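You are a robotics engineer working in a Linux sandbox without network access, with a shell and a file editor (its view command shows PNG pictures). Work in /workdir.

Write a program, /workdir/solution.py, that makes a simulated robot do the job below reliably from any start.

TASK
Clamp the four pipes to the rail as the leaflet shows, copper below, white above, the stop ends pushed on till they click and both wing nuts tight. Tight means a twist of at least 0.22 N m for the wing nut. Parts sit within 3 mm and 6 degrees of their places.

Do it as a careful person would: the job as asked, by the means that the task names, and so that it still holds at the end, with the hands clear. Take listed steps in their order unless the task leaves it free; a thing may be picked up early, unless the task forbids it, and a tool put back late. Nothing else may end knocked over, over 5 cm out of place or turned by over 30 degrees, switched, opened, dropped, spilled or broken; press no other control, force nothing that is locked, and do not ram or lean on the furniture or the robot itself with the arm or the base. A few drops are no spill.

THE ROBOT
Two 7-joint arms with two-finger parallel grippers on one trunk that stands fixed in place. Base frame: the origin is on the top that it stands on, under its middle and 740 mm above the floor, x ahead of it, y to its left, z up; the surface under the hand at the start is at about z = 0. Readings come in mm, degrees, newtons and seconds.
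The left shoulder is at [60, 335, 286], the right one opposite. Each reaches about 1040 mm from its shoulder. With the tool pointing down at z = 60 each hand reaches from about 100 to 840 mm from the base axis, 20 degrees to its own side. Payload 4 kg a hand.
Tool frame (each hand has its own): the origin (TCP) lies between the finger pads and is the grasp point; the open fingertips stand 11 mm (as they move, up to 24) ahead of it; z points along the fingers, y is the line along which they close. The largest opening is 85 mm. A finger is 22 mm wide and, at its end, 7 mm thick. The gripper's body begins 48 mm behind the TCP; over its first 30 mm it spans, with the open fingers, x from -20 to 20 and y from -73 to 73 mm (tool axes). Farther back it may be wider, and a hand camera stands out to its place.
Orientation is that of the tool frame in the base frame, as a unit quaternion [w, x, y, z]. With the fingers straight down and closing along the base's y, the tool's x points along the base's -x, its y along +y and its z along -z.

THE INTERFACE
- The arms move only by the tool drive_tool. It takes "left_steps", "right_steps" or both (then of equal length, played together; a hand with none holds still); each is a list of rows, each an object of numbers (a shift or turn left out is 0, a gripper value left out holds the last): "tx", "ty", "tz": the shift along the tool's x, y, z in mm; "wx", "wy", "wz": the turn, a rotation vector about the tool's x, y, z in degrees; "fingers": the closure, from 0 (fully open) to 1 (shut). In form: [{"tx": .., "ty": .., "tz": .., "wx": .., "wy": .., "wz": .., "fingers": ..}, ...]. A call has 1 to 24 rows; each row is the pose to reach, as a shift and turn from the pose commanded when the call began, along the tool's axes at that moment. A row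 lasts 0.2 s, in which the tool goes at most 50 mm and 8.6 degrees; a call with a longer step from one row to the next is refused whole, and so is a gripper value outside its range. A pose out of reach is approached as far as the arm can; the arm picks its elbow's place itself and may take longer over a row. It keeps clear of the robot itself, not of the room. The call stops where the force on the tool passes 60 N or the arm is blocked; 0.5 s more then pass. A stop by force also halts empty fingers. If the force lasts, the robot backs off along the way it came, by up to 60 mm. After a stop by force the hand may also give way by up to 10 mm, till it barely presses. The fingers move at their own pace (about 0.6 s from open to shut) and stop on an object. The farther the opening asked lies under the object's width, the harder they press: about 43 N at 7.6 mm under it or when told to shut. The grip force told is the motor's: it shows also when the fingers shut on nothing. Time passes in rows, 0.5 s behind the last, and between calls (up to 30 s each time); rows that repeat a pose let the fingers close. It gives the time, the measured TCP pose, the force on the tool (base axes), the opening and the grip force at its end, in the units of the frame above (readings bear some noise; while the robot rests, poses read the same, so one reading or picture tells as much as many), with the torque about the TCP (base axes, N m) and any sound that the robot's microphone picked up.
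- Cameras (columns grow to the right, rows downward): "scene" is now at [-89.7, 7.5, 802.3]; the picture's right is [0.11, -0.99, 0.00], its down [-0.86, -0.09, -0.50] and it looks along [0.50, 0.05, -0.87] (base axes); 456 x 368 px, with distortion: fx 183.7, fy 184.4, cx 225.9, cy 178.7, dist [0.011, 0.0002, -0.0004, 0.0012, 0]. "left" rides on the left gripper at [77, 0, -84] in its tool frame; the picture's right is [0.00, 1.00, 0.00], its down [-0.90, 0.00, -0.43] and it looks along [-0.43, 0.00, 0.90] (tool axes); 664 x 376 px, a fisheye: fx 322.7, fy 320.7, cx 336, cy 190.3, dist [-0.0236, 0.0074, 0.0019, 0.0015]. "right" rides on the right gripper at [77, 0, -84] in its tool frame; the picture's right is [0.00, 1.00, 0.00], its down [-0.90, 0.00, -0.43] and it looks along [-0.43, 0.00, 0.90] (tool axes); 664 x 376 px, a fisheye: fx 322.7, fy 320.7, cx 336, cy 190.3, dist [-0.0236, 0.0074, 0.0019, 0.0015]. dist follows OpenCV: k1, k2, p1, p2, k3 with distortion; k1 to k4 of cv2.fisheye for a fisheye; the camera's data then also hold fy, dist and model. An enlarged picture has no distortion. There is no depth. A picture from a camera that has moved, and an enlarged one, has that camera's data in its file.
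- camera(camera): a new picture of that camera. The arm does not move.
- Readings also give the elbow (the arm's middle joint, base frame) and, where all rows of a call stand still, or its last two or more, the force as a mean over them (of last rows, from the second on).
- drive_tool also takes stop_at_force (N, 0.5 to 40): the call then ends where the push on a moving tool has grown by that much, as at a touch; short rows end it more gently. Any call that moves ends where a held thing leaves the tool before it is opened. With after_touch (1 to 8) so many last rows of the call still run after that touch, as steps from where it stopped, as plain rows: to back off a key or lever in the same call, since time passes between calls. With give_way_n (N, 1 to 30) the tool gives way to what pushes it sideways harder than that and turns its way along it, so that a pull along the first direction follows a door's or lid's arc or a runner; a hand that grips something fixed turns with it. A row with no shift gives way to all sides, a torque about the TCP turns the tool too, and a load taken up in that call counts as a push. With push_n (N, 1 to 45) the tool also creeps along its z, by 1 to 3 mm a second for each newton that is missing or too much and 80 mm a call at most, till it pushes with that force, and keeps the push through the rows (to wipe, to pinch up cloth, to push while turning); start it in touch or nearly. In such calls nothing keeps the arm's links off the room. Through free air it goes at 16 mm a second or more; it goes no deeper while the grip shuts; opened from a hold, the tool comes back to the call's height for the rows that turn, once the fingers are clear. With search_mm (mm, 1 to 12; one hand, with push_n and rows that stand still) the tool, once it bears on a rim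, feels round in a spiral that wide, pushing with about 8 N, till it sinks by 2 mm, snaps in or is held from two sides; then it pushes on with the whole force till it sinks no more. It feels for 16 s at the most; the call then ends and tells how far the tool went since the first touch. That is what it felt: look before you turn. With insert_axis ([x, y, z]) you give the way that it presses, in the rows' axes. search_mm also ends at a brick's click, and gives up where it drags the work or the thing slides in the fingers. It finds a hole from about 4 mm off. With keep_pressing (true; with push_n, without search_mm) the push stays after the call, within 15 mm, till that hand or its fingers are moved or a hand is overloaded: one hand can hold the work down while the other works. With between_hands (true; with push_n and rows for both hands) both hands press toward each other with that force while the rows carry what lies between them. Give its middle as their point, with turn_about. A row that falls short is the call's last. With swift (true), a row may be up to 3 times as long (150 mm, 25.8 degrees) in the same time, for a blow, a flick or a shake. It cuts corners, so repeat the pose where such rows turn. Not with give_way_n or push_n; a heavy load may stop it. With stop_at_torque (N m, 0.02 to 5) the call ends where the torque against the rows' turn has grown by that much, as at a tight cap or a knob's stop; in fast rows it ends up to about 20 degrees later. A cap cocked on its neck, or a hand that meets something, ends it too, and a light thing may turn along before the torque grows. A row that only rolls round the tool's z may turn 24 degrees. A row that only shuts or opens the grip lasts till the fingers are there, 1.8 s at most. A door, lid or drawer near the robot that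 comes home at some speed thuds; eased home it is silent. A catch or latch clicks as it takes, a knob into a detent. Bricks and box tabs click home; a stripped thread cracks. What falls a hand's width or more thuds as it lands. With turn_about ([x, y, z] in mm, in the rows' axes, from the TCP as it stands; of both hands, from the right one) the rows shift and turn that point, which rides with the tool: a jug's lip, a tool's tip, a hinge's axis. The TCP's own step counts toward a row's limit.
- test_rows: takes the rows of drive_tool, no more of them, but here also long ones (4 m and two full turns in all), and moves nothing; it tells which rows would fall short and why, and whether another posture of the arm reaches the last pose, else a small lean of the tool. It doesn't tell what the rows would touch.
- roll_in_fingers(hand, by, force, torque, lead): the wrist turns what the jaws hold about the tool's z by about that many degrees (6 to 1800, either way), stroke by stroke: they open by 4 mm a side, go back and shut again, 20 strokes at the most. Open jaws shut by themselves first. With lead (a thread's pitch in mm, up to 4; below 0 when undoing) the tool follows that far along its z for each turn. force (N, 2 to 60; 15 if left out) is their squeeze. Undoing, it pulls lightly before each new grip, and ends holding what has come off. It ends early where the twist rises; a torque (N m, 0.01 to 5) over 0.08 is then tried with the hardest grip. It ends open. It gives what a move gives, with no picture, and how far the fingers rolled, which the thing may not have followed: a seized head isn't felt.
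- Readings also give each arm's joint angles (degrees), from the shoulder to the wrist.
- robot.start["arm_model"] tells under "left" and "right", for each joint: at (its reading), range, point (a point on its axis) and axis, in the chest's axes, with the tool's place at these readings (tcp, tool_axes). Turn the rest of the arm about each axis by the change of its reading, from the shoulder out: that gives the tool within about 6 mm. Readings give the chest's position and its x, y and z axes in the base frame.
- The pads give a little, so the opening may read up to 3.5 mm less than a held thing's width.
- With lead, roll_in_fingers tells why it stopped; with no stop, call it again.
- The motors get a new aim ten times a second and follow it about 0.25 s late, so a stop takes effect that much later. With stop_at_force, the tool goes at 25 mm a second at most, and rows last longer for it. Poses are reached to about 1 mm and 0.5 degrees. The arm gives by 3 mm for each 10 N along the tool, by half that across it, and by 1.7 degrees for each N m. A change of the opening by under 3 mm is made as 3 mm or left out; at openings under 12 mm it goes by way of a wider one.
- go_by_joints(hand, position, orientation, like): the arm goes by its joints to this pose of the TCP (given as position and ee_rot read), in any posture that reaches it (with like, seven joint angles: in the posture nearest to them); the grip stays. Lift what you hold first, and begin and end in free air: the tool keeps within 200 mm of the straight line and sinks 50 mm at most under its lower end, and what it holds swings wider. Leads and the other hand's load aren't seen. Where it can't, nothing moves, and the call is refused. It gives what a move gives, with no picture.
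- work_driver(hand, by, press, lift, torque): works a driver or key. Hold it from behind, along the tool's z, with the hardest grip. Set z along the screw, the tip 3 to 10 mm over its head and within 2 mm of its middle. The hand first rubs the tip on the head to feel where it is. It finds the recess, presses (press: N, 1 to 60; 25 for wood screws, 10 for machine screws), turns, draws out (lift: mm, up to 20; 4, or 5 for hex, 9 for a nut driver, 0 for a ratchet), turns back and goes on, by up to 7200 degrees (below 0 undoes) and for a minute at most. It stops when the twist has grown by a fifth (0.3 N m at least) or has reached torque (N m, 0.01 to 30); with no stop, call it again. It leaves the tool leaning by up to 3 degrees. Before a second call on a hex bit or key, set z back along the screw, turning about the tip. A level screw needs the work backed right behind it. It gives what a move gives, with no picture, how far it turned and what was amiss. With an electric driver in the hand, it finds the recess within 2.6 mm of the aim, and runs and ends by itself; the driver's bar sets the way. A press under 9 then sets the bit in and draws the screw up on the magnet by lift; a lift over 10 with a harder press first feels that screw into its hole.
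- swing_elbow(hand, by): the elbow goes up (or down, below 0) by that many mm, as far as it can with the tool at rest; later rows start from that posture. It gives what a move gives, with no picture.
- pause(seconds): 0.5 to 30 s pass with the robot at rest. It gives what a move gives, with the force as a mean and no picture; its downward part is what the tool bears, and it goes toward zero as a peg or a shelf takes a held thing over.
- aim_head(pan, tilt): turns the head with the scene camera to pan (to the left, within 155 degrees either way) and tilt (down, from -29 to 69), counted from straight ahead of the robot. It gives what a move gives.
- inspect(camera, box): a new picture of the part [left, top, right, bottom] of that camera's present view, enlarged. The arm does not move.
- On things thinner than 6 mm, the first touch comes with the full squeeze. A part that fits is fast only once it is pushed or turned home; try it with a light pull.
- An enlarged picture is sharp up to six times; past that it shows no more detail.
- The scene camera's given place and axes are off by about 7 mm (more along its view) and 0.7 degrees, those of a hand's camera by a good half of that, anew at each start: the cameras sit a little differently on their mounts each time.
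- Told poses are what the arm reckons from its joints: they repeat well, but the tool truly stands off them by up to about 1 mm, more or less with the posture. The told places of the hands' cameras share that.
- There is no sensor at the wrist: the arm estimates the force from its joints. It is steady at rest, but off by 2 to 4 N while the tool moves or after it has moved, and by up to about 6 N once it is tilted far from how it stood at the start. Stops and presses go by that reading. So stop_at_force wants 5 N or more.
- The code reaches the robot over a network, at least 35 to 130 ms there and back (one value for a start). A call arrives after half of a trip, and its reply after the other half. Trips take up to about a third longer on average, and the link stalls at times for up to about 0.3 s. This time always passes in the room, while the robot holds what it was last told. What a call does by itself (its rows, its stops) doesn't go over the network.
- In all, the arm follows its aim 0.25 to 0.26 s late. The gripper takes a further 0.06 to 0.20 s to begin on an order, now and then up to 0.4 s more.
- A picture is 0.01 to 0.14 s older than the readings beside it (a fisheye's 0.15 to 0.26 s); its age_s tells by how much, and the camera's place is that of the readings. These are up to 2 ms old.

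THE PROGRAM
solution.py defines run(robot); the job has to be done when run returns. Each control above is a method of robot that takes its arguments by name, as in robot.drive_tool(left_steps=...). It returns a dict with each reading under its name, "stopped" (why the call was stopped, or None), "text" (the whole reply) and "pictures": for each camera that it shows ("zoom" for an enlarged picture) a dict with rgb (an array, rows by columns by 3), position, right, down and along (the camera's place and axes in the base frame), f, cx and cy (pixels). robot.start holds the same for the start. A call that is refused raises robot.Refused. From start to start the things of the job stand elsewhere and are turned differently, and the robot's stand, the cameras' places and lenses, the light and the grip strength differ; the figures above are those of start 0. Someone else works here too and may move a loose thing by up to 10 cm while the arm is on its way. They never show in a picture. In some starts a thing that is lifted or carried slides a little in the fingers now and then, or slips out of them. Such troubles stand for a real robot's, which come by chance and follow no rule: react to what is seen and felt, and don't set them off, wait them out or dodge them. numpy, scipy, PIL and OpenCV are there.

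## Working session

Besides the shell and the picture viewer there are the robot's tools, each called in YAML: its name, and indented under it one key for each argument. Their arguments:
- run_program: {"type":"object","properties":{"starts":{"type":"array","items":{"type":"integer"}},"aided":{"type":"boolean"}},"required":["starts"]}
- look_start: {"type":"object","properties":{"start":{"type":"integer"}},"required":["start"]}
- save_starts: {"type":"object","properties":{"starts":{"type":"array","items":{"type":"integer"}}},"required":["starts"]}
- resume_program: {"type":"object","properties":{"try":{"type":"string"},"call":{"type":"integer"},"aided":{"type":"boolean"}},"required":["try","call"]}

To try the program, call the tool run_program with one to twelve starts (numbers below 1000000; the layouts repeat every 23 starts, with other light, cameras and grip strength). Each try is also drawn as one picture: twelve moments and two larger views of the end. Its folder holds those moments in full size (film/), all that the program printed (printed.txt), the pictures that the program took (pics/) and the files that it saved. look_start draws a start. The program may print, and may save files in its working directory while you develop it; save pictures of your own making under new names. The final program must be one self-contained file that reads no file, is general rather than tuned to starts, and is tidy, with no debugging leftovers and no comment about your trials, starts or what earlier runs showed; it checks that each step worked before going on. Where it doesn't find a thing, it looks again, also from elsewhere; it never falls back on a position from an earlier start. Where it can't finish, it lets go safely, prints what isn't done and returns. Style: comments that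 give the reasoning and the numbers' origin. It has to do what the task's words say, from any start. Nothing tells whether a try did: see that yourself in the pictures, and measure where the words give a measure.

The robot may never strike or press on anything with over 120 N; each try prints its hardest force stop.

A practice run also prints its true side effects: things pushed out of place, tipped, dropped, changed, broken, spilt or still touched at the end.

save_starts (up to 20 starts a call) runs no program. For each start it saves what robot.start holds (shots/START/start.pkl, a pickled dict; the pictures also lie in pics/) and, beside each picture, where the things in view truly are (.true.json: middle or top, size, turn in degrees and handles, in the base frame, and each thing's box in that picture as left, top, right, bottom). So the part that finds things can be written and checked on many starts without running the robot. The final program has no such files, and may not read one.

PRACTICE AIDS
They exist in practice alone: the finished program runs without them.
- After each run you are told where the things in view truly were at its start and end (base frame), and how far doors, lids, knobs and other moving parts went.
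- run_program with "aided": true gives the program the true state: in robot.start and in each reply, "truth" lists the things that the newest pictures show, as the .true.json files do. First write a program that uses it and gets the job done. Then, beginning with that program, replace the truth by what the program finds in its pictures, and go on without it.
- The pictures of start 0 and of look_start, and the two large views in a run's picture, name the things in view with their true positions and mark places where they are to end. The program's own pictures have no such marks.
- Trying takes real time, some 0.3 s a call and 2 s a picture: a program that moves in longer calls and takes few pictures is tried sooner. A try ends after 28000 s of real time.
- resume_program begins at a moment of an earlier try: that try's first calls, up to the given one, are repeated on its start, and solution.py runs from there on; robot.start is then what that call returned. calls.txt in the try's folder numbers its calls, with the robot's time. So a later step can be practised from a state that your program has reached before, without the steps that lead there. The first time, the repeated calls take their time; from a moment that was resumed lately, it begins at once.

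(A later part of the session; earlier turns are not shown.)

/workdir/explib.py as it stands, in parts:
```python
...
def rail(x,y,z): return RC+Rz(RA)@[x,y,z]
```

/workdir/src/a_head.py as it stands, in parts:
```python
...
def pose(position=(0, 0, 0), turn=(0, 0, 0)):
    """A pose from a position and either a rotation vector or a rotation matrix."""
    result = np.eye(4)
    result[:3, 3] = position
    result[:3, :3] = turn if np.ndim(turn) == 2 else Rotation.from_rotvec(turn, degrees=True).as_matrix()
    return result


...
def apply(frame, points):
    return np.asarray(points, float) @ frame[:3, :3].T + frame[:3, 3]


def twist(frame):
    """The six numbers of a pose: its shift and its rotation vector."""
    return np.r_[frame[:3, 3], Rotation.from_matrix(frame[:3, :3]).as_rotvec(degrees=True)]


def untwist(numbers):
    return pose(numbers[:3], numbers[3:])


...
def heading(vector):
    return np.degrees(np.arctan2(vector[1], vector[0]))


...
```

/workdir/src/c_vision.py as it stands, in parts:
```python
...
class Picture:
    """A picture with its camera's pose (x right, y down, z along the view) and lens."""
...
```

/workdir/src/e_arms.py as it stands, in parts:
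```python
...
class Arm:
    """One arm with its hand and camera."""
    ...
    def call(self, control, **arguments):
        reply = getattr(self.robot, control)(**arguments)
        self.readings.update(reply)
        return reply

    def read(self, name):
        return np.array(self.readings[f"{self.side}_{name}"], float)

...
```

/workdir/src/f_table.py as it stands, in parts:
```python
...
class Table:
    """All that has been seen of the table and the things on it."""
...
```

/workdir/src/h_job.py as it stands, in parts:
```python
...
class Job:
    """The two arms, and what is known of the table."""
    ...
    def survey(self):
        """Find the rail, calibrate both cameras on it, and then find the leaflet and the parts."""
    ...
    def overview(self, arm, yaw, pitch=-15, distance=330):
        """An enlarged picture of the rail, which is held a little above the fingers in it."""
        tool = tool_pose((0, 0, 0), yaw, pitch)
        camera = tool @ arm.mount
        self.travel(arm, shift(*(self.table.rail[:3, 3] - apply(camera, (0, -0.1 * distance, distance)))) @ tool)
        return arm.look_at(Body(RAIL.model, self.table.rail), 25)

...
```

```bash
cd /workdir && cat src/c_vision.py src/d_maps.py
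```

```text
# ------------------------------------------------------------------------------ vision

class Picture:
    """A picture with its camera's pose (x right, y down, z along the view) and lens."""

    def __init__(self, data, correction=np.eye(4)):
        self.rgb = data["rgb"]
        axes = np.c_[data["right"], data["down"], data["along"]]
        self.told = pose(data["position"], Rotation.from_matrix(axes).as_matrix())
        self.frame = self.told @ correction
        self.focal = np.array([data["f"], data.get("fy", data["f"])])
        self.centre = np.array([data["cx"], data["cy"]])
        self.fisheye = data["dist"] if data.get("model") == "fisheye" else None
        self.tones = {}

    def corrected(self, correction):
        picture = copy.copy(self)
        picture.frame = self.told @ correction
        return picture

    @property
    def eye(self):
        return self.frame[:3, 3]

    def project(self, points, frame=None):
        local = apply(inverse(self.frame if frame is None else frame), points)
        if self.fisheye is None:
            return local[..., :2] / np.maximum(local[..., 2:], 1) * self.focal + self.centre
        radius = np.maximum(np.linalg.norm(local[..., :2], axis=-1, keepdims=True), 1e-9)
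        angle = np.arctan2(radius, local[..., 2:])
        bent = angle * (1 + sum(k * angle ** (2 * i + 2) for i, k in enumerate(self.fisheye)))
        return local[..., :2] / radius * bent * self.focal + self.centre

    def shows(self, pixels, margin=3):
        return ((pixels > margin) & (pixels < np.array(self.rgb.shape[1::-1]) - 1 - margin)).all(-1)

    def pixels_per_mm(self, point):
        return self.focal[0] / np.linalg.norm(point - self.eye)

    def tone_image(self, blur):
        """Log brightness and two log colour ratios. Logs make edges in the dark count, and the
        ratios weigh double because shadows and highlights hardly change them."""
        if blur not in self.tones:
            red, green, blue = np.log(self.rgb.astype(np.float32) + 20).transpose(2, 0, 1)
            tones = np.dstack([(red + green + blue) / 3, 2 * (red - green), 2 * (green - blue)])
            self.tones[blur] = cv2.GaussianBlur(tones, (0, 0), blur)
        return self.tones[blur]


def sample(image, pixels):
    pixels = pixels.astype(np.float32)
    return cv2.remap(image, pixels[..., 0], pixels[..., 1], cv2.INTER_LINEAR, borderMode=cv2.BORDER_REPLICATE)


def visible_edges(picture, model, frame, screens):
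    """The model's edge points that the picture should show, with the edges' normals in it.
    Screens are pairs of a model and its pose that may stand in front."""
    samples = model.edges(apply(inverse(frame), picture.eye))
    points = apply(frame, samples[:, :3])
    pixels = picture.project(points)
    along = picture.project(apply(frame, samples[:, :3] + 0.1 * samples[:, 3:])) - pixels
    # An edge that points at the camera has no direction in the picture.
    keep = picture.shows(pixels) & (np.linalg.norm(along, axis=1) > 0.03 * picture.pixels_per_mm(frame[:3, 3]))
    for other, place in [(model, frame)] + list(screens):
        back = inverse(place)
        keep[keep] = ~other.hides(apply(back, points[keep]), apply(back, picture.eye))
    return samples[keep, :3], unit(along[keep] @ [[0, 1], [-1, 0]])


EDGE_CONTRAST = 0.06    # tone step per pixel of a clear edge; the wood's grain stays under a third of it


def edge_offsets(picture, image, pixels, normals, reach):
    """For each point, the distance along its normal to the most likely edge, and that edge's clearness."""
    steps = np.arange(-np.ceil(reach) - 2, np.ceil(reach) + 3)
    lines = pixels[:, None] + steps[:, None] * normals[:, None]
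    sideways = normals[:, None] @ [[0, -1], [1, 0]]
    profiles = sum(sample(image, lines + k * sideways) for k in (-1.5, 0, 1.5)) / 3
    slope = np.linalg.norm(profiles[:, 2:] - profiles[:, :-2], axis=2) / 2
    before, here, after = slope[:, :-2], slope[:, 1:-1], slope[:, 2:]
    merit = np.sqrt(here) * ((here >= before) & (here > after)) * np.exp(-(steps[2:-2] / reach) ** 2)
    best = (np.arange(len(pixels)), merit.argmax(1))
    fraction = (before - after)[best] / np.minimum(2 * (before + after - 2 * here)[best], -1e-9)
    clearness = np.clip(1.5 * here[best] / EDGE_CONTRAST - 0.5, 0, 1) * (merit[best] > 0)
    return steps[2:-2][best[1]] + np.clip(fraction, -0.5, 0.5), clearness * picture.shows(pixels)


FIXED = 0.001           # the slack of what may not change


class Fit:
    """A model's pose, fitted to the edges in a picture.

    The pose may differ from the guess by a shift and turn in the axes of `about`; `slack` gives
    the spread expected of each of these six numbers. If `trials` lists such differences, the fit
    begins at the best of them. `support` is the share of the visible edges that were found;
    `merit` also counts how many they are, so as to choose among ways in which a thing may lie.
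    """

    def __init__(self, picture, model, guess, about, slack, screens=(), trials=None):
        self.picture, self.about, self.local = picture, about, inverse(about) @ guess
        self.change, self.pose, self.support, self.merit = np.zeros(6), guess, 0.0, -np.inf
        self.points, self.normals = visible_edges(picture, model, guess, screens)
        self.scale = picture.pixels_per_mm(guess[:3, 3])
        if trials is not None and len(self.points) >= 12:
            self.change = self.best_trial(trials, np.array(slack, float))
        image = picture.tone_image(0.8)
        for reach in (2.5, 1.5, 0.8):
            self.points, self.normals = visible_edges(picture, model, self.placed(self.change), screens)
            if len(self.points) < 12:
                return
            for _ in range(3):
                self.improve(image, max(reach * self.scale, 2.0), np.array(slack, float))
        self.pose = self.placed(self.change)
        pixels = self.pixels(self.change)
        tolerance = max(0.5 * self.scale, 1.2)
        offsets, clearness = edge_offsets(picture, image, pixels, self.normals, 1.5 * tolerance)
        self.found = pixels + offsets[:, None] * self.normals
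        self.weights = clearness * (np.abs(offsets) < tolerance)
        self.support, self.merit = self.weights.mean(), (self.weights - 0.6).sum()

    def placed(self, change):
        return self.about @ untwist(change) @ self.local

    def pixels(self, change):
        return self.picture.project(apply(self.placed(change), self.points))

    def best_trial(self, trials, slack):
        """The trial whose edges lie on the most contrast, seen blurred by about the trials' spacing."""
        blur = max(round(0.7 * self.scale), 1)
        image = self.picture.tone_image(blur)
        stride = max(1, len(self.points) // 200)
        points, normals = apply(self.local, self.points[::stride]), self.normals[::stride]
        turns = Rotation.from_rotvec(trials[:, 3:], degrees=True).as_matrix()
        pixels = self.picture.project(apply(self.about, points @ turns.transpose(0, 2, 1) + trials[:, None, :3]))
        steps = sample(image, pixels + blur * normals) - sample(image, pixels - blur * normals)
        contrast = np.tanh(np.linalg.norm(steps, axis=2) / (5 * EDGE_CONTRAST)) * self.picture.shows(pixels)
        return trials[np.argmax(contrast.mean(1) - 0.003 * ((trials / slack) ** 2).sum(1))]

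    def improve(self, image, reach, slack):
        """One robust Gauss-Newton step toward the edges found within reach."""
        pixels = self.pixels(self.change)
        offsets, clearness = edge_offsets(self.picture, image, pixels, self.normals, reach)
        slopes = np.stack([((self.pixels(self.change + 0.01 * row) - pixels) * self.normals).sum(1) / 0.01
                           for row in np.eye(6)], 1)
        weights = clearness / (1 + (offsets / (0.35 * reach)) ** 2) / (0.5 * self.scale) ** 2
        normal = slopes.T @ (weights[:, None] * slopes) + np.diag(slack ** -2)
        self.change = self.change + np.linalg.solve(normal, slopes.T @ (weights * offsets) - self.change / slack ** 2)


def calibrate(fits, rail):
    """A hand camera's offset from its told pose, and the rail's pose as this arm reckons it,
    from free fits of the rail in pictures taken from several sides."""
    def unpack(numbers):
        return untwist(numbers[:6]), rail @ pose(numbers[6:9], Z * numbers[9])

    def misfit(numbers):
        correction, place = unpack(numbers)
        # The spreads are those given for the camera's mount and for the arm's reckoning.
        parts = [numbers[:3] / 4, numbers[3:6] / 0.5, numbers[8:9] / 0.3, numbers[10:] / 0.25]
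        for fit, error in zip(fits, numbers[10:].reshape(-1, 3)):
            camera = shift(*error) @ fit.picture.told @ correction
            pixels = fit.picture.project(apply(place, fit.points), camera)
            parts.append(((pixels - fit.found) * fit.normals).sum(1) * fit.weights / 1.5)
        return np.concatenate(parts)

    return unpack(least_squares(misfit, np.zeros(10 + 3 * len(fits))).x)


# ------------------------------------------------------------- finding things on the table

CELL = 1.5                                  # mm; about a pixel of a survey picture
MAP_CORNER = np.array([-300.0, -700.0])     # the map covers all that the hands can reach
GROUND = grid(np.arange(-700, 700, CELL), np.arange(-300, 1000, CELL), [0])[:, [1, 0, 2]].reshape(934, -1, 3)


def to_cells(points):
    return (np.asarray(points)[..., :2] - MAP_CORNER) / CELL


def disc(radius):
    return cv2.getStructuringElement(cv2.MORPH_ELLIPSE, (2 * round(radius / CELL) + 1,) * 2)


def largest_outline(mask):
    outlines = cv2.findContours(mask.astype(np.uint8), cv2.RETR_EXTERNAL, cv2.CHAIN_APPROX_SIMPLE)[0]
    return cv2.convexHull(max(outlines, key=cv2.contourArea)) if outlines else None


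def halo(points, margin, count=48):
    """Points spread evenly along a loop that runs round the given ones at a margin."""
    angles = np.linspace(0, 2 * np.pi, 25)
    ways = np.c_[np.cos(angles), np.sin(angles)]
    loop = points[(points @ ways.T).argmax(0)] + margin * ways
    lengths = np.r_[0, np.cumsum(np.linalg.norm(np.diff(loop, axis=0), axis=1))]
    stations = np.linspace(0, lengths[-1], count, endpoint=False)
    return np.c_[np.interp(stations, lengths, loop[:, 0]), np.interp(stations, lengths, loop[:, 1])]


class View:
    """A wide picture, laid flat on the table's plane and sorted into colours."""

    def __init__(self, picture, screens):
        self.picture, self.eye = picture, picture.eye
        pixels = picture.project(GROUND)
        # The fisheye's rim is dark, and flatter than 53 degrees things hide each other.
        self.open = (picture.shows(pixels) & (np.linalg.norm(pixels - picture.centre, axis=2) < 330)
                     & (np.linalg.norm(GROUND[..., :2] - self.eye[:2], axis=2) < 1.3 * self.eye[2])).astype(np.uint8)
        for body in screens:
            self.cover(body)
        logs = np.log(cv2.GaussianBlur(picture.rgb.astype(np.float32), (0, 0), 0.6) + 8)
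        tones = np.dstack([logs.mean(2), -np.diff(logs, axis=2)])
        # The wood's own colour takes out the cast of the light and the camera. Against it, grey lies
        # at -0.19 in log red over green and at -0.38 in log green over blue.
        woody = cv2.inRange(tones, (4.2, 0.1, 0.25), (6, 0.45, 0.8)) > 0
        wood = np.median(tones[woody], axis=0) if woody.any() else np.float32([4.9, 0.21, 0.39])
        light, red, warm = sample(tones - wood, pixels).transpose(2, 0, 1)
        green = (red < -0.25) & (red - warm / 2 < -0.18)
        grey = (0.19 * red + 0.38 * warm < -0.09) & ~green
        self.colours = {
            "wood": (np.abs(red) < 0.12) & (warm > -0.15) & (warm < 0.25) & (light > -0.9),
            "green": green, "grey": grey & (light > -1.3), "dark": (grey | (light < -1.6)) & ~green & (light < -0.2),
            "light": grey & (light > -0.45), "copper": red > 0.25, "yellow": (warm > 0.3) & (np.abs(red) < 0.25)}

    def flat(self, points):
        """The cells in front of which the camera sees these points."""
        heights = self.eye[2] - points[:, 2:]
        return to_cells(self.eye[:2] + (points[:, :2] - self.eye[:2]) * self.eye[2] / heights)

    def cover(self, body, margin=4):
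        """Leave out what a known body hides."""
        for skin in body.model.skins:
            points = apply(body.pose, skin)
            points = points[points[:, 2] < self.eye[2] - 25]
            if len(points):
                outline = cv2.convexHull(self.flat(points).round().astype(np.int32))
                cv2.fillConvexPoly(self.open, outline, 0)
                cv2.polylines(self.open, [outline], True, 0, round(2 * margin / CELL))

    def share(self, colour):
        return (self.colours[colour] & (self.open > 0)).astype(np.float32)

    def filled(self, body, colour):
        """The share of a body's outline that shows this colour."""
        return sample(self.share(colour), self.flat(apply(body.pose, body.model.core))[None]).mean()

    def seeds(self, colour, region):
        """The middles of the colour's blobs: where it is denser than round about."""
        share = self.share(colour) * region
        density = cv2.GaussianBlur(share, (0, 0), 9 / CELL) - 0.5 * cv2.blur(share, (round(90 / CELL),) * 2)
        return np.argwhere((density > 0.2) & (density == cv2.dilate(density, disc(18))))[:, ::-1]

    def match(self, kind, rest, seed, shares):
        """The pose near a seed in which a thing's outline is best filled with its colour, and free of
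        it outside; and the difference of the two shares, as a score."""
        anchor = np.zeros(3) if kind.yellow is None else kind.yellow.mean(0)
        spot = seed * CELL + MAP_CORNER
        spot = spot + (self.eye[:2] - spot) * apply(rest, anchor)[2] / self.eye[2]
        reach = 0.6 * kind.model.radius if kind.yellow is None else 8
        steps = grid(*[span(reach, max(reach / 8, 1.5))] * 2)
        radius = np.linalg.norm(apply(rest, kind.model.points - anchor)[:, :2] - rest[:2, 3], axis=1).max()
        best = (0.0, None)
        for yaw in np.arange(0, 360, min(15, np.degrees(7 / radius))):
            place = spin(Z, yaw) @ rest
            place[:2, 3] += spot - apply(place, anchor)[:2]

            def mean(share, cells):
                return sample(share, cells + steps[:, None] / CELL).mean(1)

            scores = (mean(shares[0], self.flat(apply(place, kind.model.core)))
                      - mean(shares[0], halo(self.flat(apply(place, kind.model.points)), 4 / CELL)))
            if kind.yellow is not None:
                scores *= np.minimum(2 * mean(shares[1], self.flat(apply(place, (kind.yellow + anchor) / 2))), 1)
            if scores.max() > best[0]:
                best = (scores.max(), shift(*steps[scores.argmax()]) @ place)
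        return best

    def find(self, kinds, region, least=0.42):
        """The things of these kinds in the region, best first; each hides its place from the later ones."""
        matches = []
        for kind in kinds:
            shares = self.share(kind.colour), self.share("yellow")
            for seed in self.seeds(kind.colour if kind.yellow is None else "yellow", region):
                rests = [self.match(kind, rest, seed, shares) for rest in kind.rests]
                score = max(score for score, _ in rests)
                if score > least:
                    matches.append((score, kind, [place for value, place in rests if value > 0.75 * score]))
        found = []
        for score, kind, guesses in sorted(matches, key=lambda match: -match[0]):
            if self.filled(Body(kind.model, guesses[0]), kind.colour) > 0.5:
                fit = best_fit(self.picture, kind, guesses)
                found.append(Part(kind, fit.pose, score * fit.support, guesses))
                self.cover(found[-1].body)
        return found


class Part:
    """A thing on the table; `trust` says from 0 to 1 how well it has been recognised, and
    `guesses` are other ways in which it may lie."""

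    def __init__(self, kind, place, trust=1.0, guesses=()):
        self.kind, self.pose, self.trust, self.guesses = kind, place, trust, list(guesses)

    @property
    def body(self):
        return Body(self.kind.model, self.pose)


def best_fit(picture, kind, guesses, screens=(), reach=4):
    """The best fit of a thing that rests on something level. An outline hardly tells its ends apart,
    nor a small thing's sides, so the guesses are also tried turned round."""
    turn = np.degrees(reach / kind.model.radius)
    trials = grid(span(reach, 1.3), span(reach, 1.3), [0], [0], [0], span(turn, turn / 2))
    yaws = range(0, 360, 90) if kind.model.radius < 30 else (0,) if kind.yellow is not None else (0, 180)
    fits = [Fit(picture, kind.model, pose(guess[:3, 3], spin(Z, yaw)[:3, :3] @ guess[:3, :3]), shift(*guess[:3, 3]),
                [reach, reach, FIXED, FIXED, FIXED, 2 * turn], screens, trials) for guess in guesses for yaw in yaws]
    return max(fits, key=lambda fit: fit.merit)
```

```bash
cd /workdir && cat src/e_arms.py src/f_table.py src/h_job.py
```

```text
# -------------------------------------------------------------------------------- arms

def tool_pose(position, yaw, pitch=0.0):
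    """Fingers down, with the camera behind them looking toward `yaw`; they lean that way by `pitch`."""
    return pose(position, Z * yaw) @ spin(Y, 180 - pitch)


def yaw_and_pitch(tool):
    yaw = heading(tool[:3, 1]) - 90
    return yaw, np.degrees(np.arctan2(tool[:3, 2] @ spin(Z, yaw)[:3, 0], -tool[2, 2]))


# The fingers swing as they close: the closure, and how far the tips stand ahead of the TCP, by opening.
OPENINGS = (0, 21.7, 29.4, 38.4, 51.1, 68.5, 85.2)
CLOSURES = (1, 0.75, 0.65, 0.55, 0.4, 0.2, 0)
TIPS = (24.1, 24.2, 24, 22.9, 21, 17, 11)
WIDE_OPEN, SHUT = 85, 0
PAD = 11.0      # half a finger's width


def tip(opening):
    return np.interp(opening, OPENINGS, TIPS)


@functools.lru_cache(None)
def finger_model(opening):
    """The gripper's front, which its camera sees: the palm, and for each finger its tip, pad and knuckle."""
    inner, end = opening / 2, tip(opening)
    solids = [block(-20, 20, -73, 73, -80, -48)]
    for turn in (FLAT, ABOUT):
        solids += [block(-PAD, PAD, inner, inner + 6.5, end - 7, end, turn),
                   block(-PAD, PAD, inner, inner + 13, end - 38, end - 7, turn),
                   block(-20, 20, inner, inner + 28, -48, end - 38, turn)]
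    return Model(solids)


@functools.lru_cache(None)
def hand_model(opening):
    """The same with the gripper's body, the camera and its bracket, and the wrist."""
    return Model(finger_model(opening).solids + [post(43, -138, -80), block(-54, 92, -14, 14, -121, -85),
                                                 block(-46, 78, -48, 48, -170, -138), post(48, -355, -170)])


def raised(frame, height):
    return shift(z=height) @ frame


def creep(start, end, step):
    """Poses a short row apart, for a gentle touch."""
    return [blend(start, end, share) for share in np.linspace(0, 1, int(gap(start, end)[0] / step) + 2)]


WRIST, UPPER_ARM, FOREARM = 310.0, 420.8, 314.4     # from the arm model's joints


class Arm:
    """One arm with its hand and camera."""

    def __init__(self, robot, readings, side):
        self.robot, self.readings, self.side = robot, readings, side
        self.sign = 1 if side == "left" else -1
        self.shoulder = np.r_[robot.start["arm_model"][side]["point"][0][:2], 0] + robot.start["chest position"]
        self.aim = self.pose            # the pose last commanded, from which rows count
        self.lens = robot.start["pictures"][side]
        self.mount = inverse(self.pose) @ Picture(self.lens).told
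        self.correction = np.eye(4)     # of the camera's pose, from the calibration
        self.rail = None                # the rail's pose as this arm reckons it
        self.load = None                # the part in the hand, with its pose in the tool's frame

    def call(self, control, **arguments):
        reply = getattr(self.robot, control)(**arguments)
        self.readings.update(reply)
        return reply

    def read(self, name):
        return np.array(self.readings[f"{self.side}_{name}"], float)

    @property
    def pose(self):
        return pose(self.read("position"), Rotation.from_quat(np.roll(self.read("ee_rot"), -1)).as_matrix())

    @property
    def opening(self):
        return round(float(self.read("width")))

    @property
    def fingers(self):
        return Body(finger_model(self.opening), self.pose)

    def row(self, goal, opening=None):
        row = dict(zip(("tx", "ty", "tz", "wx", "wy", "wz"), twist(inverse(self.aim) @ goal).tolist()))
        return row if opening is None else dict(row, fingers=float(np.interp(opening, OPENINGS, CLOSURES)))

    def drive(self, path, opening=None, **options):
        """Follow a list of poses, and end at rest. Returns the reply, which tells of a stop."""
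        poses = []
        for start, end in zip([self.aim] + path, path):
            distance, angle = gap(start, end)
            count = int(max(distance / 48, angle / 8.3)) + 1
            poses += [blend(start, end, (i + 1) / count) for i in range(count)]
        # 20 rows turn by less than half a turn, so that their rotation vectors don't wrap round.
        for first in range(0, len(poses), 20):
            chunk = poses[first:first + 20]
            rows = [self.row(goal, opening) for goal in chunk + chunk[-1:]]
            reply = self.call("drive_tool", **{f"{self.side}_steps": rows}, **options)
            self.follow(chunk[-1], reply)
            if reply["stopped"]:
                break
        return reply

    def follow(self, goal, reply):
        """Keep track of the commanded pose, which isn't told. A stop leaves it about where the tool
        is. In free air the measured pose is blended in, as errors in the rows' axes would add up."""
        way = goal[:3, 3] - self.aim[:3, 3]
        if reply["stopped"] and gap(self.aim, goal)[1] < 1:
            self.aim = shift(*unit(way) * (unit(way) @ (self.pose - self.aim)[:3, 3])) @ self.aim
        else:
            self.aim = goal
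        distance, angle = gap(self.aim, self.pose)
        if np.linalg.norm(self.read("wrist_force")) < 8 and (distance > 4 or angle > 2):
            self.aim = self.pose
        elif np.linalg.norm(self.read("wrist_force")) < 4 and not reply["stopped"]:
            self.aim = blend(self.aim, self.pose, 0.4)

    def move(self, path, opening=None):
        """Follow a path through free air."""
        reply = self.drive(path, opening)
        distance, angle = gap(self.pose, path[-1])
        if reply["stopped"] or distance > 6 or angle > 3:
            self.aim = self.pose
            raise Setback(f"the {self.side} arm didn't arrive: {reply['stopped'] or 'out of reach'}")

    def grip(self, opening):
        """Only move the fingers; such a row lasts till they are there."""
        self.call("drive_tool", **{f"{self.side}_steps": [{"fingers": self.row(self.aim, opening)["fingers"]}]})

    def reaches(self, path):
        rows, last = [self.row(goal) for goal in path], np.zeros(3)
        for row in rows:    # past half a turn, the rotation vector has to run on rather than wrap round
            turn = np.array([row["wx"], row["wy"], row["wz"]])
            last = min(turn, turn - 360 * unit(turn), key=lambda choice: np.linalg.norm(choice - last))
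            row.update(zip(("wx", "wy", "wz"), last.tolist()))
        try:
            reply = self.robot.test_rows(**{f"{self.side}_steps": rows})
        except self.robot.Refused:
            return False
        return "every row is in reach" in reply["text"]

    def posture(self, tool):
        """With the elbow up: what it costs to hold a pose, and the last joint's angle from its stop."""
        line = apply(tool, -WRIST * Z) - self.shoulder
        length = np.linalg.norm(line)
        along = np.clip((UPPER_ARM ** 2 - FOREARM ** 2 + length ** 2) / (2 * length), -UPPER_ARM, UPPER_ARM)
        elbow = along * unit(line) + np.sqrt(UPPER_ARM ** 2 - along ** 2) * unit(Z - line * line[2] / length ** 2)
        forearm = unit(line - elbow) @ tool[:3, :3]
        bend, roll = np.degrees(np.arccos(forearm[2])), heading(-forearm) % 360
        # The joints' ranges allow 243 to 735 mm from shoulder to wrist, a bend of the wrist of 117
        # degrees and a roll of 175 either way. A straight wrist has to spin to follow the tool.
        # Right over the shoulder the arm leans far back, or swings round.
        margins = np.array([length - 243, 735 - length, 125 - bend, bend + 15, 185 - abs(roll - 180),
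                            np.hypot(line[0], line[1]) - 60])
        if margins.min() < 0:
            return np.inf, roll
        return 6 * (np.maximum(1 - margins / (70, 60, 25, 40, 45, 180), 0) ** 2).sum(), roll

    def look(self):
        return Picture(self.call("camera", camera=self.side)["pictures"][self.side], self.correction)

    def look_at(self, body, margin=12):
        """An enlarged picture of a body and a margin round it."""
        pixels = Picture(self.lens).project(apply(body.pose, body.model.points), self.pose @ self.mount @ self.correction)
        size = np.array(self.lens["rgb"].shape[1::-1])
        scale = self.lens["f"] / np.linalg.norm((self.pose @ self.mount - body.pose)[:3, 3])
        low = np.clip(pixels.min(0) - margin * scale, 0, size - 110)
        high = np.clip(pixels.max(0) + margin * scale, low + 110, size)     # sharp up to six times
        reply = self.call("inspect", camera=self.side, box=[int(value) for value in (*low, *high)])
        return Picture(reply["pictures"]["zoom"], self.correction)


# ------------------------------------------------------------------ what is on the table

# The robot's own mast (foot, plate and pole) and the columns of its arms, measured in the hands' pictures.
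ROBOT_BODIES = [Body(Model([post(51, 0, 80), block(-116, 66, -25, 25, 78, 104), post(18, 104, 118, shift(-88)),
                            post(17, 0, 700, pose((-5, 0, 100), Y * -11))]), FLAT),
                Body(Model([post(50, 0, 340)]), shift(60, 330)), Body(Model([post(50, 0, 340)]), shift(60, -330))]
# The wood that a pipe or a cover starts on, in that part's frame.
RACK = Model([block(-85, 85, -48, 48, -25, -15), block(-85, -55, -48, 48, -25, -5), block(55, 85, -48, 48, -25, -5)])
BATTEN = Model([block(-14, 14, -35, 35, -16, -5)])
NEEDED = {GREEN: 4, BLACK: 2, COVER: 2, COPPER: 2, WHITE: 2, STOP_END: 4, NUT: 2}
SURE, POSSIBLE = 0.45, 0.22     # of a part's trust


class Table:
    """All that has been seen of the table and the things on it."""

    def __init__(self):
        self.bare = np.zeros(GROUND.shape[:2], bool)    # where wood has been seen
        self.top = np.zeros(GROUND.shape[:2], np.uint8)
        self.rail, self.leaflet, self.stands = None, [], []
        self.loose, self.fitted = [], []                # the poses of fitted parts are in the rail's frame

    def assembly(self, rail=None, without=None):
        rail = self.rail if rail is None else rail
        return [] if rail is None else [Body(RAIL.model, rail)] + [
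            Body(part.kind.model, rail @ part.pose) for part in self.fitted if part is not without]

    def bodies(self, without=None):
        return (ROBOT_BODIES + self.leaflet + self.stands + self.assembly()
                + [part.body for part in self.loose if part is not without])

    def missing(self):
        parts = self.fitted + [part for part in self.loose if part.trust > SURE]
        return [kind for kind, count in NEEDED.items() if sum(part.kind is kind for part in parts) < count]

    def map(self, view):
        """Add the wood that a view shows. The top is the outline round the largest stretch of it."""
        self.bare |= cv2.morphologyEx(view.share("wood"), cv2.MORPH_OPEN, disc(4)) > 0
        outline = largest_outline(self.bare)
        if outline is not None:
            self.top = cv2.fillConvexPoly(np.zeros_like(self.top), outline, 1)

    def find_leaflet(self):
        """The leaflet hides the largest part of the top. Its foot is that part's longest side toward
        the rail, and from there it leans back at 45 degrees."""
        hidden = self.top & ~self.bare
        cv2.circle(hidden, to_cells(self.rail[:3, 3]).astype(int).tolist(), round(160 / CELL), 0, -1)
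        outline = largest_outline(cv2.morphologyEx(hidden, cv2.MORPH_OPEN, disc(20)))
        if outline is None:
            return
        corners = cv2.approxPolyDP(outline, 8 / CELL, True)[:, 0] * CELL + MAP_CORNER
        sides = np.roll(corners, -1, 0) - corners
        middles, backs = corners + sides / 2, sides @ [[0, 1], [-1, 0]]
        backs *= np.sign((backs * (corners.mean(0) - middles)).sum(1))[:, None]
        foot = (backs * unit(middles - self.rail[:2, 3])).sum(1).argmax()
        half = max(np.linalg.norm(sides[foot]), 420) / 2 + 25
        slope = pose([*middles[foot], 0], Z * heading(backs[foot])) @ spin(Y, -47)
        self.leaflet = [Body(Model([block(-3, 420, -half, half, -60, 0)]), slope)]

    def note(self, view):
        """Bring the list of loose parts up to date with a view."""
        for body in self.leaflet + self.assembly():
            view.cover(body)
        self.loose = [part for part in self.loose if view.filled(part.body, "wood") < 0.6]
        for part in self.loose:
            if part.trust > 0.6 and view.filled(part.body, part.kind.colour) > 0.75:
                view.cover(part.body)
        # Large things first, since a corner of one may pass for a small one.
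        for kinds in ([COPPER, WHITE], [GREEN], [BLACK, COVER], [STOP_END, NUT]):
            for part in view.find(kinds, cv2.dilate(self.top, disc(25))):
                self.add(part)

    def add(self, part):
        """Take a find into the list, unless it is off the top or a better one is in its place."""
        core = apply(part.pose, part.kind.model.core)
        if part.trust < POSSIBLE or sample(self.top, to_cells(core)[None]).mean() < 0.7:
            return
        rivals = [other for other in self.loose if clearance(core, [other.body]) < -3]
        if all(part.trust > other.trust for other in rivals):
            self.loose = [other for other in self.loose if other not in rivals] + [part]
            stand = {COPPER: RACK, WHITE: RACK, COVER: BATTEN}.get(part.kind)
            if stand and part.trust > SURE and not self.fitted:
                self.stands = [body for body in self.stands if gap(body.pose, part.pose)[0] > 20]
                self.stands.append(Body(stand, level(part.pose) @ shift(z=part.kind.rests[0][2, 3] - part.pose[2, 3])))

    def free_spots(self, without):
        """A few places to set a part down: roomy, well inside the top and handy for both arms."""
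        spots = grid(np.arange(160, 600, 35), np.arange(-280, 300, 35), [5])
        spots = spots[sample(cv2.erode(self.top, disc(60)), to_cells(spots)[None])[0] > 0]
        rings = [circle_samples(radius, 0, 15)[:, :3] for radius in (10, 35, 60, 85, 110)]
        bodies = self.bodies(without)

        def cost(spot):
            room = next((count for count, ring in enumerate(rings) if clearance(spot + ring, bodies) < 12), len(rings))
            return np.linalg.norm(spot[:2] - (340, 0)) / 150 - room

        chosen = []
        for spot in sorted(spots, key=cost):
            if len(chosen) < 3 and all(np.linalg.norm(spot - other) > 80 for other in chosen):
                chosen.append(spot)
        return chosen


# ----------------------------------------------------------------------------- the job

# Places to look from, for the left hand (x, y, z, yaw, pitch); the right hand mirrors them.
FIRST_LOOKS = [(560, 170, 340, 180, -15), (330, 230, 360, 180, -15), (210, 130, 360, 90, -15)]
MORE_LOOKS = [[(250, 300, 260, 180, 10), (300, 0, 260, 135, -10), (480, 60, 260, 90, -15), (650, 250, 260, 90, -15)],
              [(100, 130, 280, -130, 20), (-80, 130, 260, -90, 20)]]
PARK = (400, 560, 380)                          # beside the work and over the leaflet
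PARK_JOINTS = (-33, 13, 0, 78, 0, 89)           # there, with the elbow straight up
PASSAGE = [(320, 170), (110, 115), (-110, 115)]  # between an arm's column and the mast


class Job:
    """The two arms, and what is known of the table."""

    def __init__(self, robot):
        readings = dict(robot.start)
        self.robot, self.table = robot, Table()
        self.arms = [Arm(robot, readings, side) for side in ("left", "right")]

    def other(self, arm):
        return self.arms[arm is self.arms[0]]

    # ---- moving about

    def route(self, arm, goal, load=None, then=(), opening=WIDE_OPEN):
        """A path that keeps the hand and its load clear of the room, and that the arm can follow
        on to the poses `then`. Paths may rise, go by the passage, and turn the wrist either way."""
        start = arm.aim
        (yaw, pitch), (last_yaw, last_pitch) = yaw_and_pitch(start), yaw_and_pitch(goal)
        passage = np.array(PASSAGE) * (1, arm.sign)
        detours = [passage[:0]] + [passage[i:j][::way] for i in range(3) for j in range(i + 1, 4)
                                   for way in ((1, -1) if j > i + 1 else (1,))]
        paths = []
        for height, detour, turns in itertools.product((0, 200, 270, 380), detours, (-1, 0, 1)):
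            turn = wrap(last_yaw - yaw) + 360 * turns
            ends = np.maximum([start[2, 3], goal[2, 3]], height)
            if abs(turn) > 440 or (height and ends[0] + ends[1] < start[2, 3] + goal[2, 3] + 10):
                continue
            corners = np.vstack([start[:2, 3], detour, goal[:2, 3]])
            lengths = np.r_[0, np.cumsum(np.linalg.norm(np.diff(corners, axis=0), axis=1) + 1e-6)]
            shares = np.linspace(0, 1, min(int(max(lengths[-1] / 47, abs(turn) / 24)) + 2, 20))
            places = np.c_[[np.interp(shares, lengths / lengths[-1], column) for column in corners.T]].T
            path = [tool_pose([*place, np.interp(share, (0, 1), ends)], yaw + share * turn,
                              pitch + share * (last_pitch - pitch)) for share, place in zip(shares, places)]
            strains, rolls = np.transpose([arm.posture(tool) for tool in path[::2] + [goal]])
            cost = (lengths[-1] + 2 * (ends.sum() - start[2, 3] - goal[2, 3])) / 200 + abs(turn) / 150
            cost += np.minimum(strains, 30).mean() + 15 * (np.abs(np.diff(rolls)).max() > 180)
            # A pose is repeated at a corner, which the lagging arm would cut.
            paths.append((cost, path[:1] * (2 if ends[0] > start[2, 3] else 0) + path[1:-1]
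                          + path[-1:] * (2 if ends[1] > goal[2, 3] else 0) + [goal]))
        points = Body(hand_model(opening), FLAT).points
        if load:
            points = np.vstack([points, load.body.points])
        bodies = self.table.bodies() + [Body(hand_model(WIDE_OPEN), self.other(arm).pose)]
        margin = min(18, *[clearance(apply(tool, points), bodies) - 2 for tool in (start, goal)])
        tests = 0
        for _, path in sorted(paths, key=lambda entry: entry[0]):
            if tests < 7 and all(clearance(apply(tool, points), bodies) > margin for first, second in
                                 zip([start] + path, path) for tool in creep(first, second, 25)[1:]):
                tests += 1
                if arm.reaches(path[-22:] + list(then)):
                    return path
        raise OutOfReach(f"the {arm.side} arm has no way to {goal[:3, 3].round()}")

    def travel(self, arm, goal, then=(), alone=True):
        """Go to a pose through free air, with the other arm out of the way; an empty hand opens."""
        if alone:
            self.park(self.other(arm))
        if arm.load:
            arm.move(self.route(arm, goal, arm.load, then, arm.opening))
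        else:
            arm.move(self.route(arm, goal, None, then), WIDE_OPEN)

    def park(self, arm):
        place = np.array(PARK) * (1, arm.sign, 1)
        if np.linalg.norm(arm.aim[:3, 3] - place) < 20:
            return
        bearing, joints = heading(place - arm.shoulder), arm.read("joint angles")
        roll = np.clip(-arm.sign * joints[6], -100, 100)
        goal = tool_pose(place, bearing + 180 + roll)
        try:
            self.travel(arm, goal, alone=False)
        except OutOfReach:
            self.travel(arm, raised(arm.aim, max(0, PARK[2] - arm.aim[2, 3])), alone=False)
        # Rows let the elbow wander; a move by the joints puts it back.
        if gap(arm.aim, goal)[0] > 20 or np.abs(arm.read("joint angles")[[2, 4]]).max() > 40:
            quaternion = np.roll(Rotation.from_matrix(goal[:3, :3]).as_quat(), 1)
            arm.call("go_by_joints", hand=arm.side, position=place.tolist(), orientation=quaternion.tolist(),
                     like=[*PARK_JOINTS, float(-arm.sign * roll)])
            arm.aim = arm.pose

    # ---- looking

    def tour(self, looks):
        """Yield an arm with a wide picture from each of the places that it can get to."""
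        for arm in sorted(self.arms, key=lambda arm: abs(arm.aim[1, 3])):
            for x, y, z, yaw, pitch in looks:
                with contextlib.suppress(OutOfReach):
                    self.travel(arm, tool_pose((x, arm.sign * y, z), arm.sign * yaw, pitch))
                    yield arm, arm.look()

    def view(self, picture, fingers):
        view = View(picture, ROBOT_BODIES + [fingers])
        self.table.map(view)
        return view

    def survey(self):
        """Find the rail, calibrate both cameras on it, and then find the leaflet and the parts."""
        shots, rails = [], []
        for looks in (FIRST_LOOKS, MORE_LOOKS[0]):
            for arm, picture in self.tour(looks):
                shots.append((arm, picture, arm.fingers))
                rails += self.view(picture, arm.fingers).find([RAIL], self.table.top)
            rail = max(rails, key=lambda part: part.trust, default=None)
            if rail and rail.trust > POSSIBLE:
                break
        else:
            raise Setback("the rail wasn't found")
        self.table.rail = rail.pose
        self.table.find_leaflet()
        for arm in sorted(self.arms, key=lambda arm: abs(arm.aim[1, 3])):
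            self.calibrate(arm)
        self.table.bare[:] = False
        views = [self.view(picture.corrected(arm.correction), fingers) for arm, picture, fingers in shots]
        self.table.find_leaflet()
        for view in views:
            self.table.note(view)
        self.search(MORE_LOOKS)

    def search(self, tours):
        """Look from more places for as long as parts are missing."""
        for looks in tours:
            if self.table.missing():
                for arm, picture in self.tour(looks):
                    self.table.note(self.view(picture, arm.fingers))
                    if not self.table.missing():
                        return

    def overview(self, arm, yaw, pitch=-15, distance=330):
        """An enlarged picture of the rail, which is held a little above the fingers in it."""
        tool = tool_pose((0, 0, 0), yaw, pitch)
        camera = tool @ arm.mount
        self.travel(arm, shift(*(self.table.rail[:3, 3] - apply(camera, (0, -0.1 * distance, distance)))) @ tool)
        return arm.look_at(Body(RAIL.model, self.table.rail), 25)

    def calibrate(self, arm):
        """Views from four sides tell the camera's offset, which turns with the hand, from the rail's place."""
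        bearing, fits = heading(self.table.rail[:3, 3] - arm.shoulder), []
        for roll, pitch, distance in ((50, -15, 350), (135, 10, 330), (225, -25, 360), (310, 0, 330), (180, -10, 400)):
            if len(fits) < 4:
                with contextlib.suppress(OutOfReach):
                    picture = self.overview(arm, bearing + roll, pitch, distance)
                    fit = Fit(picture, RAIL.model, self.table.rail, self.table.rail, [9, 9, 7, 1, 1, 2], [arm.fingers],
                              grid(span(18, 1.5), span(18, 1.5), span(9, 4.5), [0], [0], span(1.5, 0.75)))
                    fits += [fit] if fit.support > 0.55 else []
        if len(fits) < 3:
            raise Setback(f"the {arm.side} camera doesn't see the rail well enough")
        arm.correction, arm.rail = calibrate(fits, self.table.rail)
        self.table.rail = arm.rail
```

```bash
cd /workdir && cat dev.py truthlib.py ev.py x_survey.py build.sh mont.py; ls runs | tail -20
```

```text
import glob, json, pickle, sys, os
SRC=sorted(glob.glob('/workdir/src/*.py'))
for f in SRC: exec(compile(open(f).read(),f,'exec'))
np.set_printoptions(precision=2,suppress=True,linewidth=150)
def loadpic(path):
    if path.endswith('.pkl'): return pickle.load(open(path,'rb'))
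    d=json.load(open(path[:-4]+'.json')); d['rgb']=cv2.imread(path)[:,:,::-1].copy(); return d
def draw(fit,im=None,k=1):
    if im is None: im=cv2.resize(fit.picture.rgb[:,:,::-1],None,fx=k,fy=k,interpolation=cv2.INTER_CUBIC)
    w=getattr(fit,'weights',np.zeros(len(fit.points)))
    if len(w)!=len(fit.points): w=np.zeros(len(fit.points))
    for p,a in zip(fit.pixels(fit.change),w):
        q=((p+.5)*k-.5)*16
        cv2.circle(im,(int(q[0]),int(q[1])),16,(255,255,0) if a>.5 else (0,0,255),-1,cv2.LINE_AA,4)
    return im
def sheet(ims,cols,path,size=None):
    if size: ims=[cv2.resize(i,None,fx=size/i.shape[1],fy=size/i.shape[1],interpolation=cv2.INTER_AREA) for i in ims]
    h=max(i.shape[0] for i in ims); w=max(i.shape[1] for i in ims)
    ims=[cv2.copyMakeBorder(i,0,h-i.shape[0],0,w-i.shape[1],0) for i in ims]
    while len(ims)%cols: ims.append(np.zeros_like(ims[0]))
    cv2.imwrite(path,np.vstack([np.hstack(ims[r:r+cols]) for r in range(0,len(ims),cols)]))
import json, numpy as np
def truth(i):
    out=[]
    for c in ('scene','right','left'):
        for t in json.load(open(f'/workdir/shots/{i}/pics/000_{c}.true.json'))['things']:
            if not any(t['name']==o['name'] and t['centre']==o['centre'] for o in out): out.append(t)
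    return out
from dev import *
from truthlib import truth
import re,time
NAMES={GREEN:'green',BLACK:'black',COVER:'clamp cover',COPPER:'copper',WHITE:'white',STOP_END:'pipe stop',NUT:'wing'}
def build(run,n=None,verbose=False):
    shots,cal=pickle.load(open(run+'/views.pkl','rb'))
    T=Table(); T.rail=level(cal['left'][1]); T.rail[2,3]=0
    def view(s):
        v=View(Picture(s[1],cal[s[0]][0]),ROBOT_BODIES+[Body(finger_model(s[3]),s[2])]); T.map(v); return v
    views=[view(s) for s in shots[:6]]; T.find_leaflet()
    for v in views: T.note(v)
    k=6
    for s in shots[6:n]:
        if T.missing(): views.append(view(s)); T.note(views[-1]); k+=1
    return T,views,k
def report(run,T,k):
    i=int(re.search(r'start(\d+)',run).group(1))%23; tr=truth(i); used=set(); out=[]
    for t in tr:
        c=[p for p in T.loose if t['name'].startswith(NAMES[p.kind]) and np.linalg.norm(p.pose[:2,3]-t['centre'][:2])<15]
        if not c: out.append(f"MISS {t['name'][:10]} {t['centre']}"); continue
        p=c[0]; used.add(id(p)); e=np.linalg.norm(p.pose[:3,3]-t['centre'])
        bad=p.kind is GREEN and abs(p.pose[2,2]-(1 if t['tilt']<90 else -1))>.5 or p.kind is STOP_END and p.pose[2,0]<.5 or p.kind is NUT and (abs(p.pose[2,1])<.5 or abs(wrap(heading(p.pose[:3,2])-t['yaw']+90))>20)
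        if e>3 or bad or p.trust<.5: out.append(f"{p.kind.name[:6]} e{e:.1f} t{p.trust:.2f}{' REST' if bad else ''}")
    for p in T.loose:
        if id(p) not in used and not (p.kind is STOP_END and p.trust>.6): out.append(f"extra {p.kind.name[:6]} {p.pose[:2,3].round()} t{p.trust:.2f}")
    print(i,k,[x.name for x in T.missing()],'; '.join(out))
def picture(T,views):
    im=np.zeros(GROUND.shape,np.uint8); best=np.full(GROUND.shape[:2],1e9)
    for v in views:
        d=np.linalg.norm(GROUND[...,:2]-v.eye[:2],axis=2)+1000*(v.open==0); px=v.picture.project(GROUND); d+=5000*~v.picture.shows(px)
        m=d<best; best[m]=d[m]; im[m]=sample(v.picture.rgb,px)[...,::-1][m]
    im[T.top==0]//=2
    for b,col in [(b,(255,0,0)) for b in T.leaflet+T.stands+T.assembly()]+[(p.body,(0,0,255)) for p in T.loose]:
        for c in b.model.corners: cv2.polylines(im,[cv2.convexHull(to_cells(apply(b.pose,c)).round().astype(np.int32))],True,col,1)
    return im[::-1]
if __name__=='__main__':
    for run in sys.argv[1:]:
        t=time.time(); T,views,k=build(run); print(f'{time.time()-t:.0f}s',end=' '); report(run,T,k); cv2.imwrite(run+'/map.png',picture(T,views))
def run(robot):
    import pickle, time
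    np.set_printoptions(precision=2,suppress=True,linewidth=150)
    job=Job(robot); shots=[]; fits=[]
    old=Arm.look
    def look(arm):
        d=arm.call("camera", camera=arm.side)["pictures"][arm.side]; shots.append((arm.side,d,arm.pose,arm.opening)); return Picture(d,arm.correction)
    Arm.look=look
    global calibrate
    oc=calibrate
    def calibrate(f,r):
        c,r=oc(f,r); print('cal',[round(float(x.support),2) for x in f],twist(c),twist(r)[[0,1,2,5]]); return c,r
    try: job.survey()
    finally: pickle.dump((shots,{a.side:(a.correction,a.rail) for a in job.arms}),open('views.pkl','wb'))
    print(len(shots),'missing',[k.name for k in job.table.missing()],'cpu',round(time.process_time()))
#!/bin/sh
# build.sh [extra file appended]
cd /workdir; cat src/*.py $1 > solution.py; python -m py_compile solution.py && wc -l solution.py
import sys,cv2,numpy as np
out=sys.argv[1]; cols=int(sys.argv[2]); size=int(sys.argv[3]); fs=sys.argv[4:]
ims=[]
for f in fs:
    im=cv2.imread(f); s=size/im.shape[1]; im=cv2.resize(im,None,fx=s,fy=s,interpolation=cv2.INTER_AREA if s<1 else cv2.INTER_CUBIC)
    cv2.putText(im,f.split('/')[-1][:-4],(4,16),0,0.55,(0,255,255),1); ims.append(im)
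h=max(i.shape[0] for i in ims)
ims=[cv2.copyMakeBorder(i,0,h-i.shape[0],0,0,0) for i in ims]
while len(ims)%cols: ims.append(np.zeros_like(ims[0]))
cv2.imwrite(out,np.vstack([np.hstack(ims[r:r+cols]) for r in range(0,len(ims),cols)]))
003_start0
004_start0
005_start0
006_start0
007_start0
008_start0
009_start0
010_start0
011_start0
012_start0
013_start0
014_start0
015_start0
016_start3
016_start5
017_start3
018_start3
018_start5
```

```bash
cd /workdir && python - <<'E'
import re
p='src/c_vision.py'; s=open(p).read()
s=s.replace("""        return untwist(numbers[:6]), rail @ pose(numbers[6:9], Z * numbers[9])
""","""        return untwist(numbers[:6]), pose(rail[:3, 3] * (1, 1, 0) + numbers[6:9], Z * (heading(rail[:3, 0]) + numbers[9]))
""")
open(p,'w').write(s)
p='src/h_job.py'; s=open(p).read()
s=s.replace("""    def overview(self, arm, yaw, pitch=-15, distance=330):""","""    def overview(self, arm, yaw, pitch=-15, distance=330, aside=0):""")
s=s.replace("apply(camera, (0, -0.1 * distance, distance))","apply(camera, (aside, -0.1 * distance, distance))")
s=s.replace("""        for roll, pitch, distance in ((50, -15, 350), (135, 10, 330), (225, -25, 360), (310, 0, 330), (180, -10, 400)):
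            if len(fits) < 4:
                with contextlib.suppress(OutOfReach):
                    picture = self.overview(arm, bearing + roll, pitch, distance)""","""        for roll, pitch, distance, aside in ((50, -15, 350, -110), (135, 10, 330, 110), (225, -25, 360, -110),
                                             (310, 0, 330, 110), (180, -10, 400, 0), (90, -10, 350, 0)):
            if len(fits) < 4:
                with contextlib.suppress(OutOfReach):
                    picture = self.overview(arm, bearing + roll, pitch, distance, aside)""")
s=s.replace("FIRST_LOOKS = [(560, 170, 340, 180, -15), (330, 230, 360, 180, -15), (210, 130, 360, 90, -15)]","FIRST_LOOKS = [(560, 170, 340, 180, -15), (330, 230, 360, 180, -15), (210, 130, 360, 90, -15)]")
s=s.replace("(650, 250, 260, 90, -15)],","(650, 250, 260, 90, -15),\n               (680, 330, 340, 0, 0)],")
open(p,'w').write(s)
E
cat > x_survey.py <<'E'
def run(robot):
    import pickle, time
    np.set_printoptions(precision=2,suppress=True,linewidth=150)
    job=Job(robot); shots=[]; zooms=[]
    def look(arm):
        d=arm.call("camera", camera=arm.side)["pictures"][arm.side]; shots.append((arm.side,d,arm.pose,arm.opening)); return Picture(d,arm.correction)
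    Arm.look=look
    global calibrate
    oc=calibrate
    def calibrate(f,r):
        c,r=oc(f,r); print('cal',[round(float(x.support),2) for x in f],twist(c),twist(r)[[0,1,2,5]]); return c,r
    Table.note=lambda self,view:None
    try: job.survey()
    finally: pickle.dump((shots,{a.side:(a.correction,a.rail) for a in job.arms}),open('views.pkl','wb'))
    print(len(shots),'cpu',round(time.process_time()),'t',job.arms[0].readings['time_s'])
E
./build.sh x_survey.py
```

```text
1148 solution.py
```

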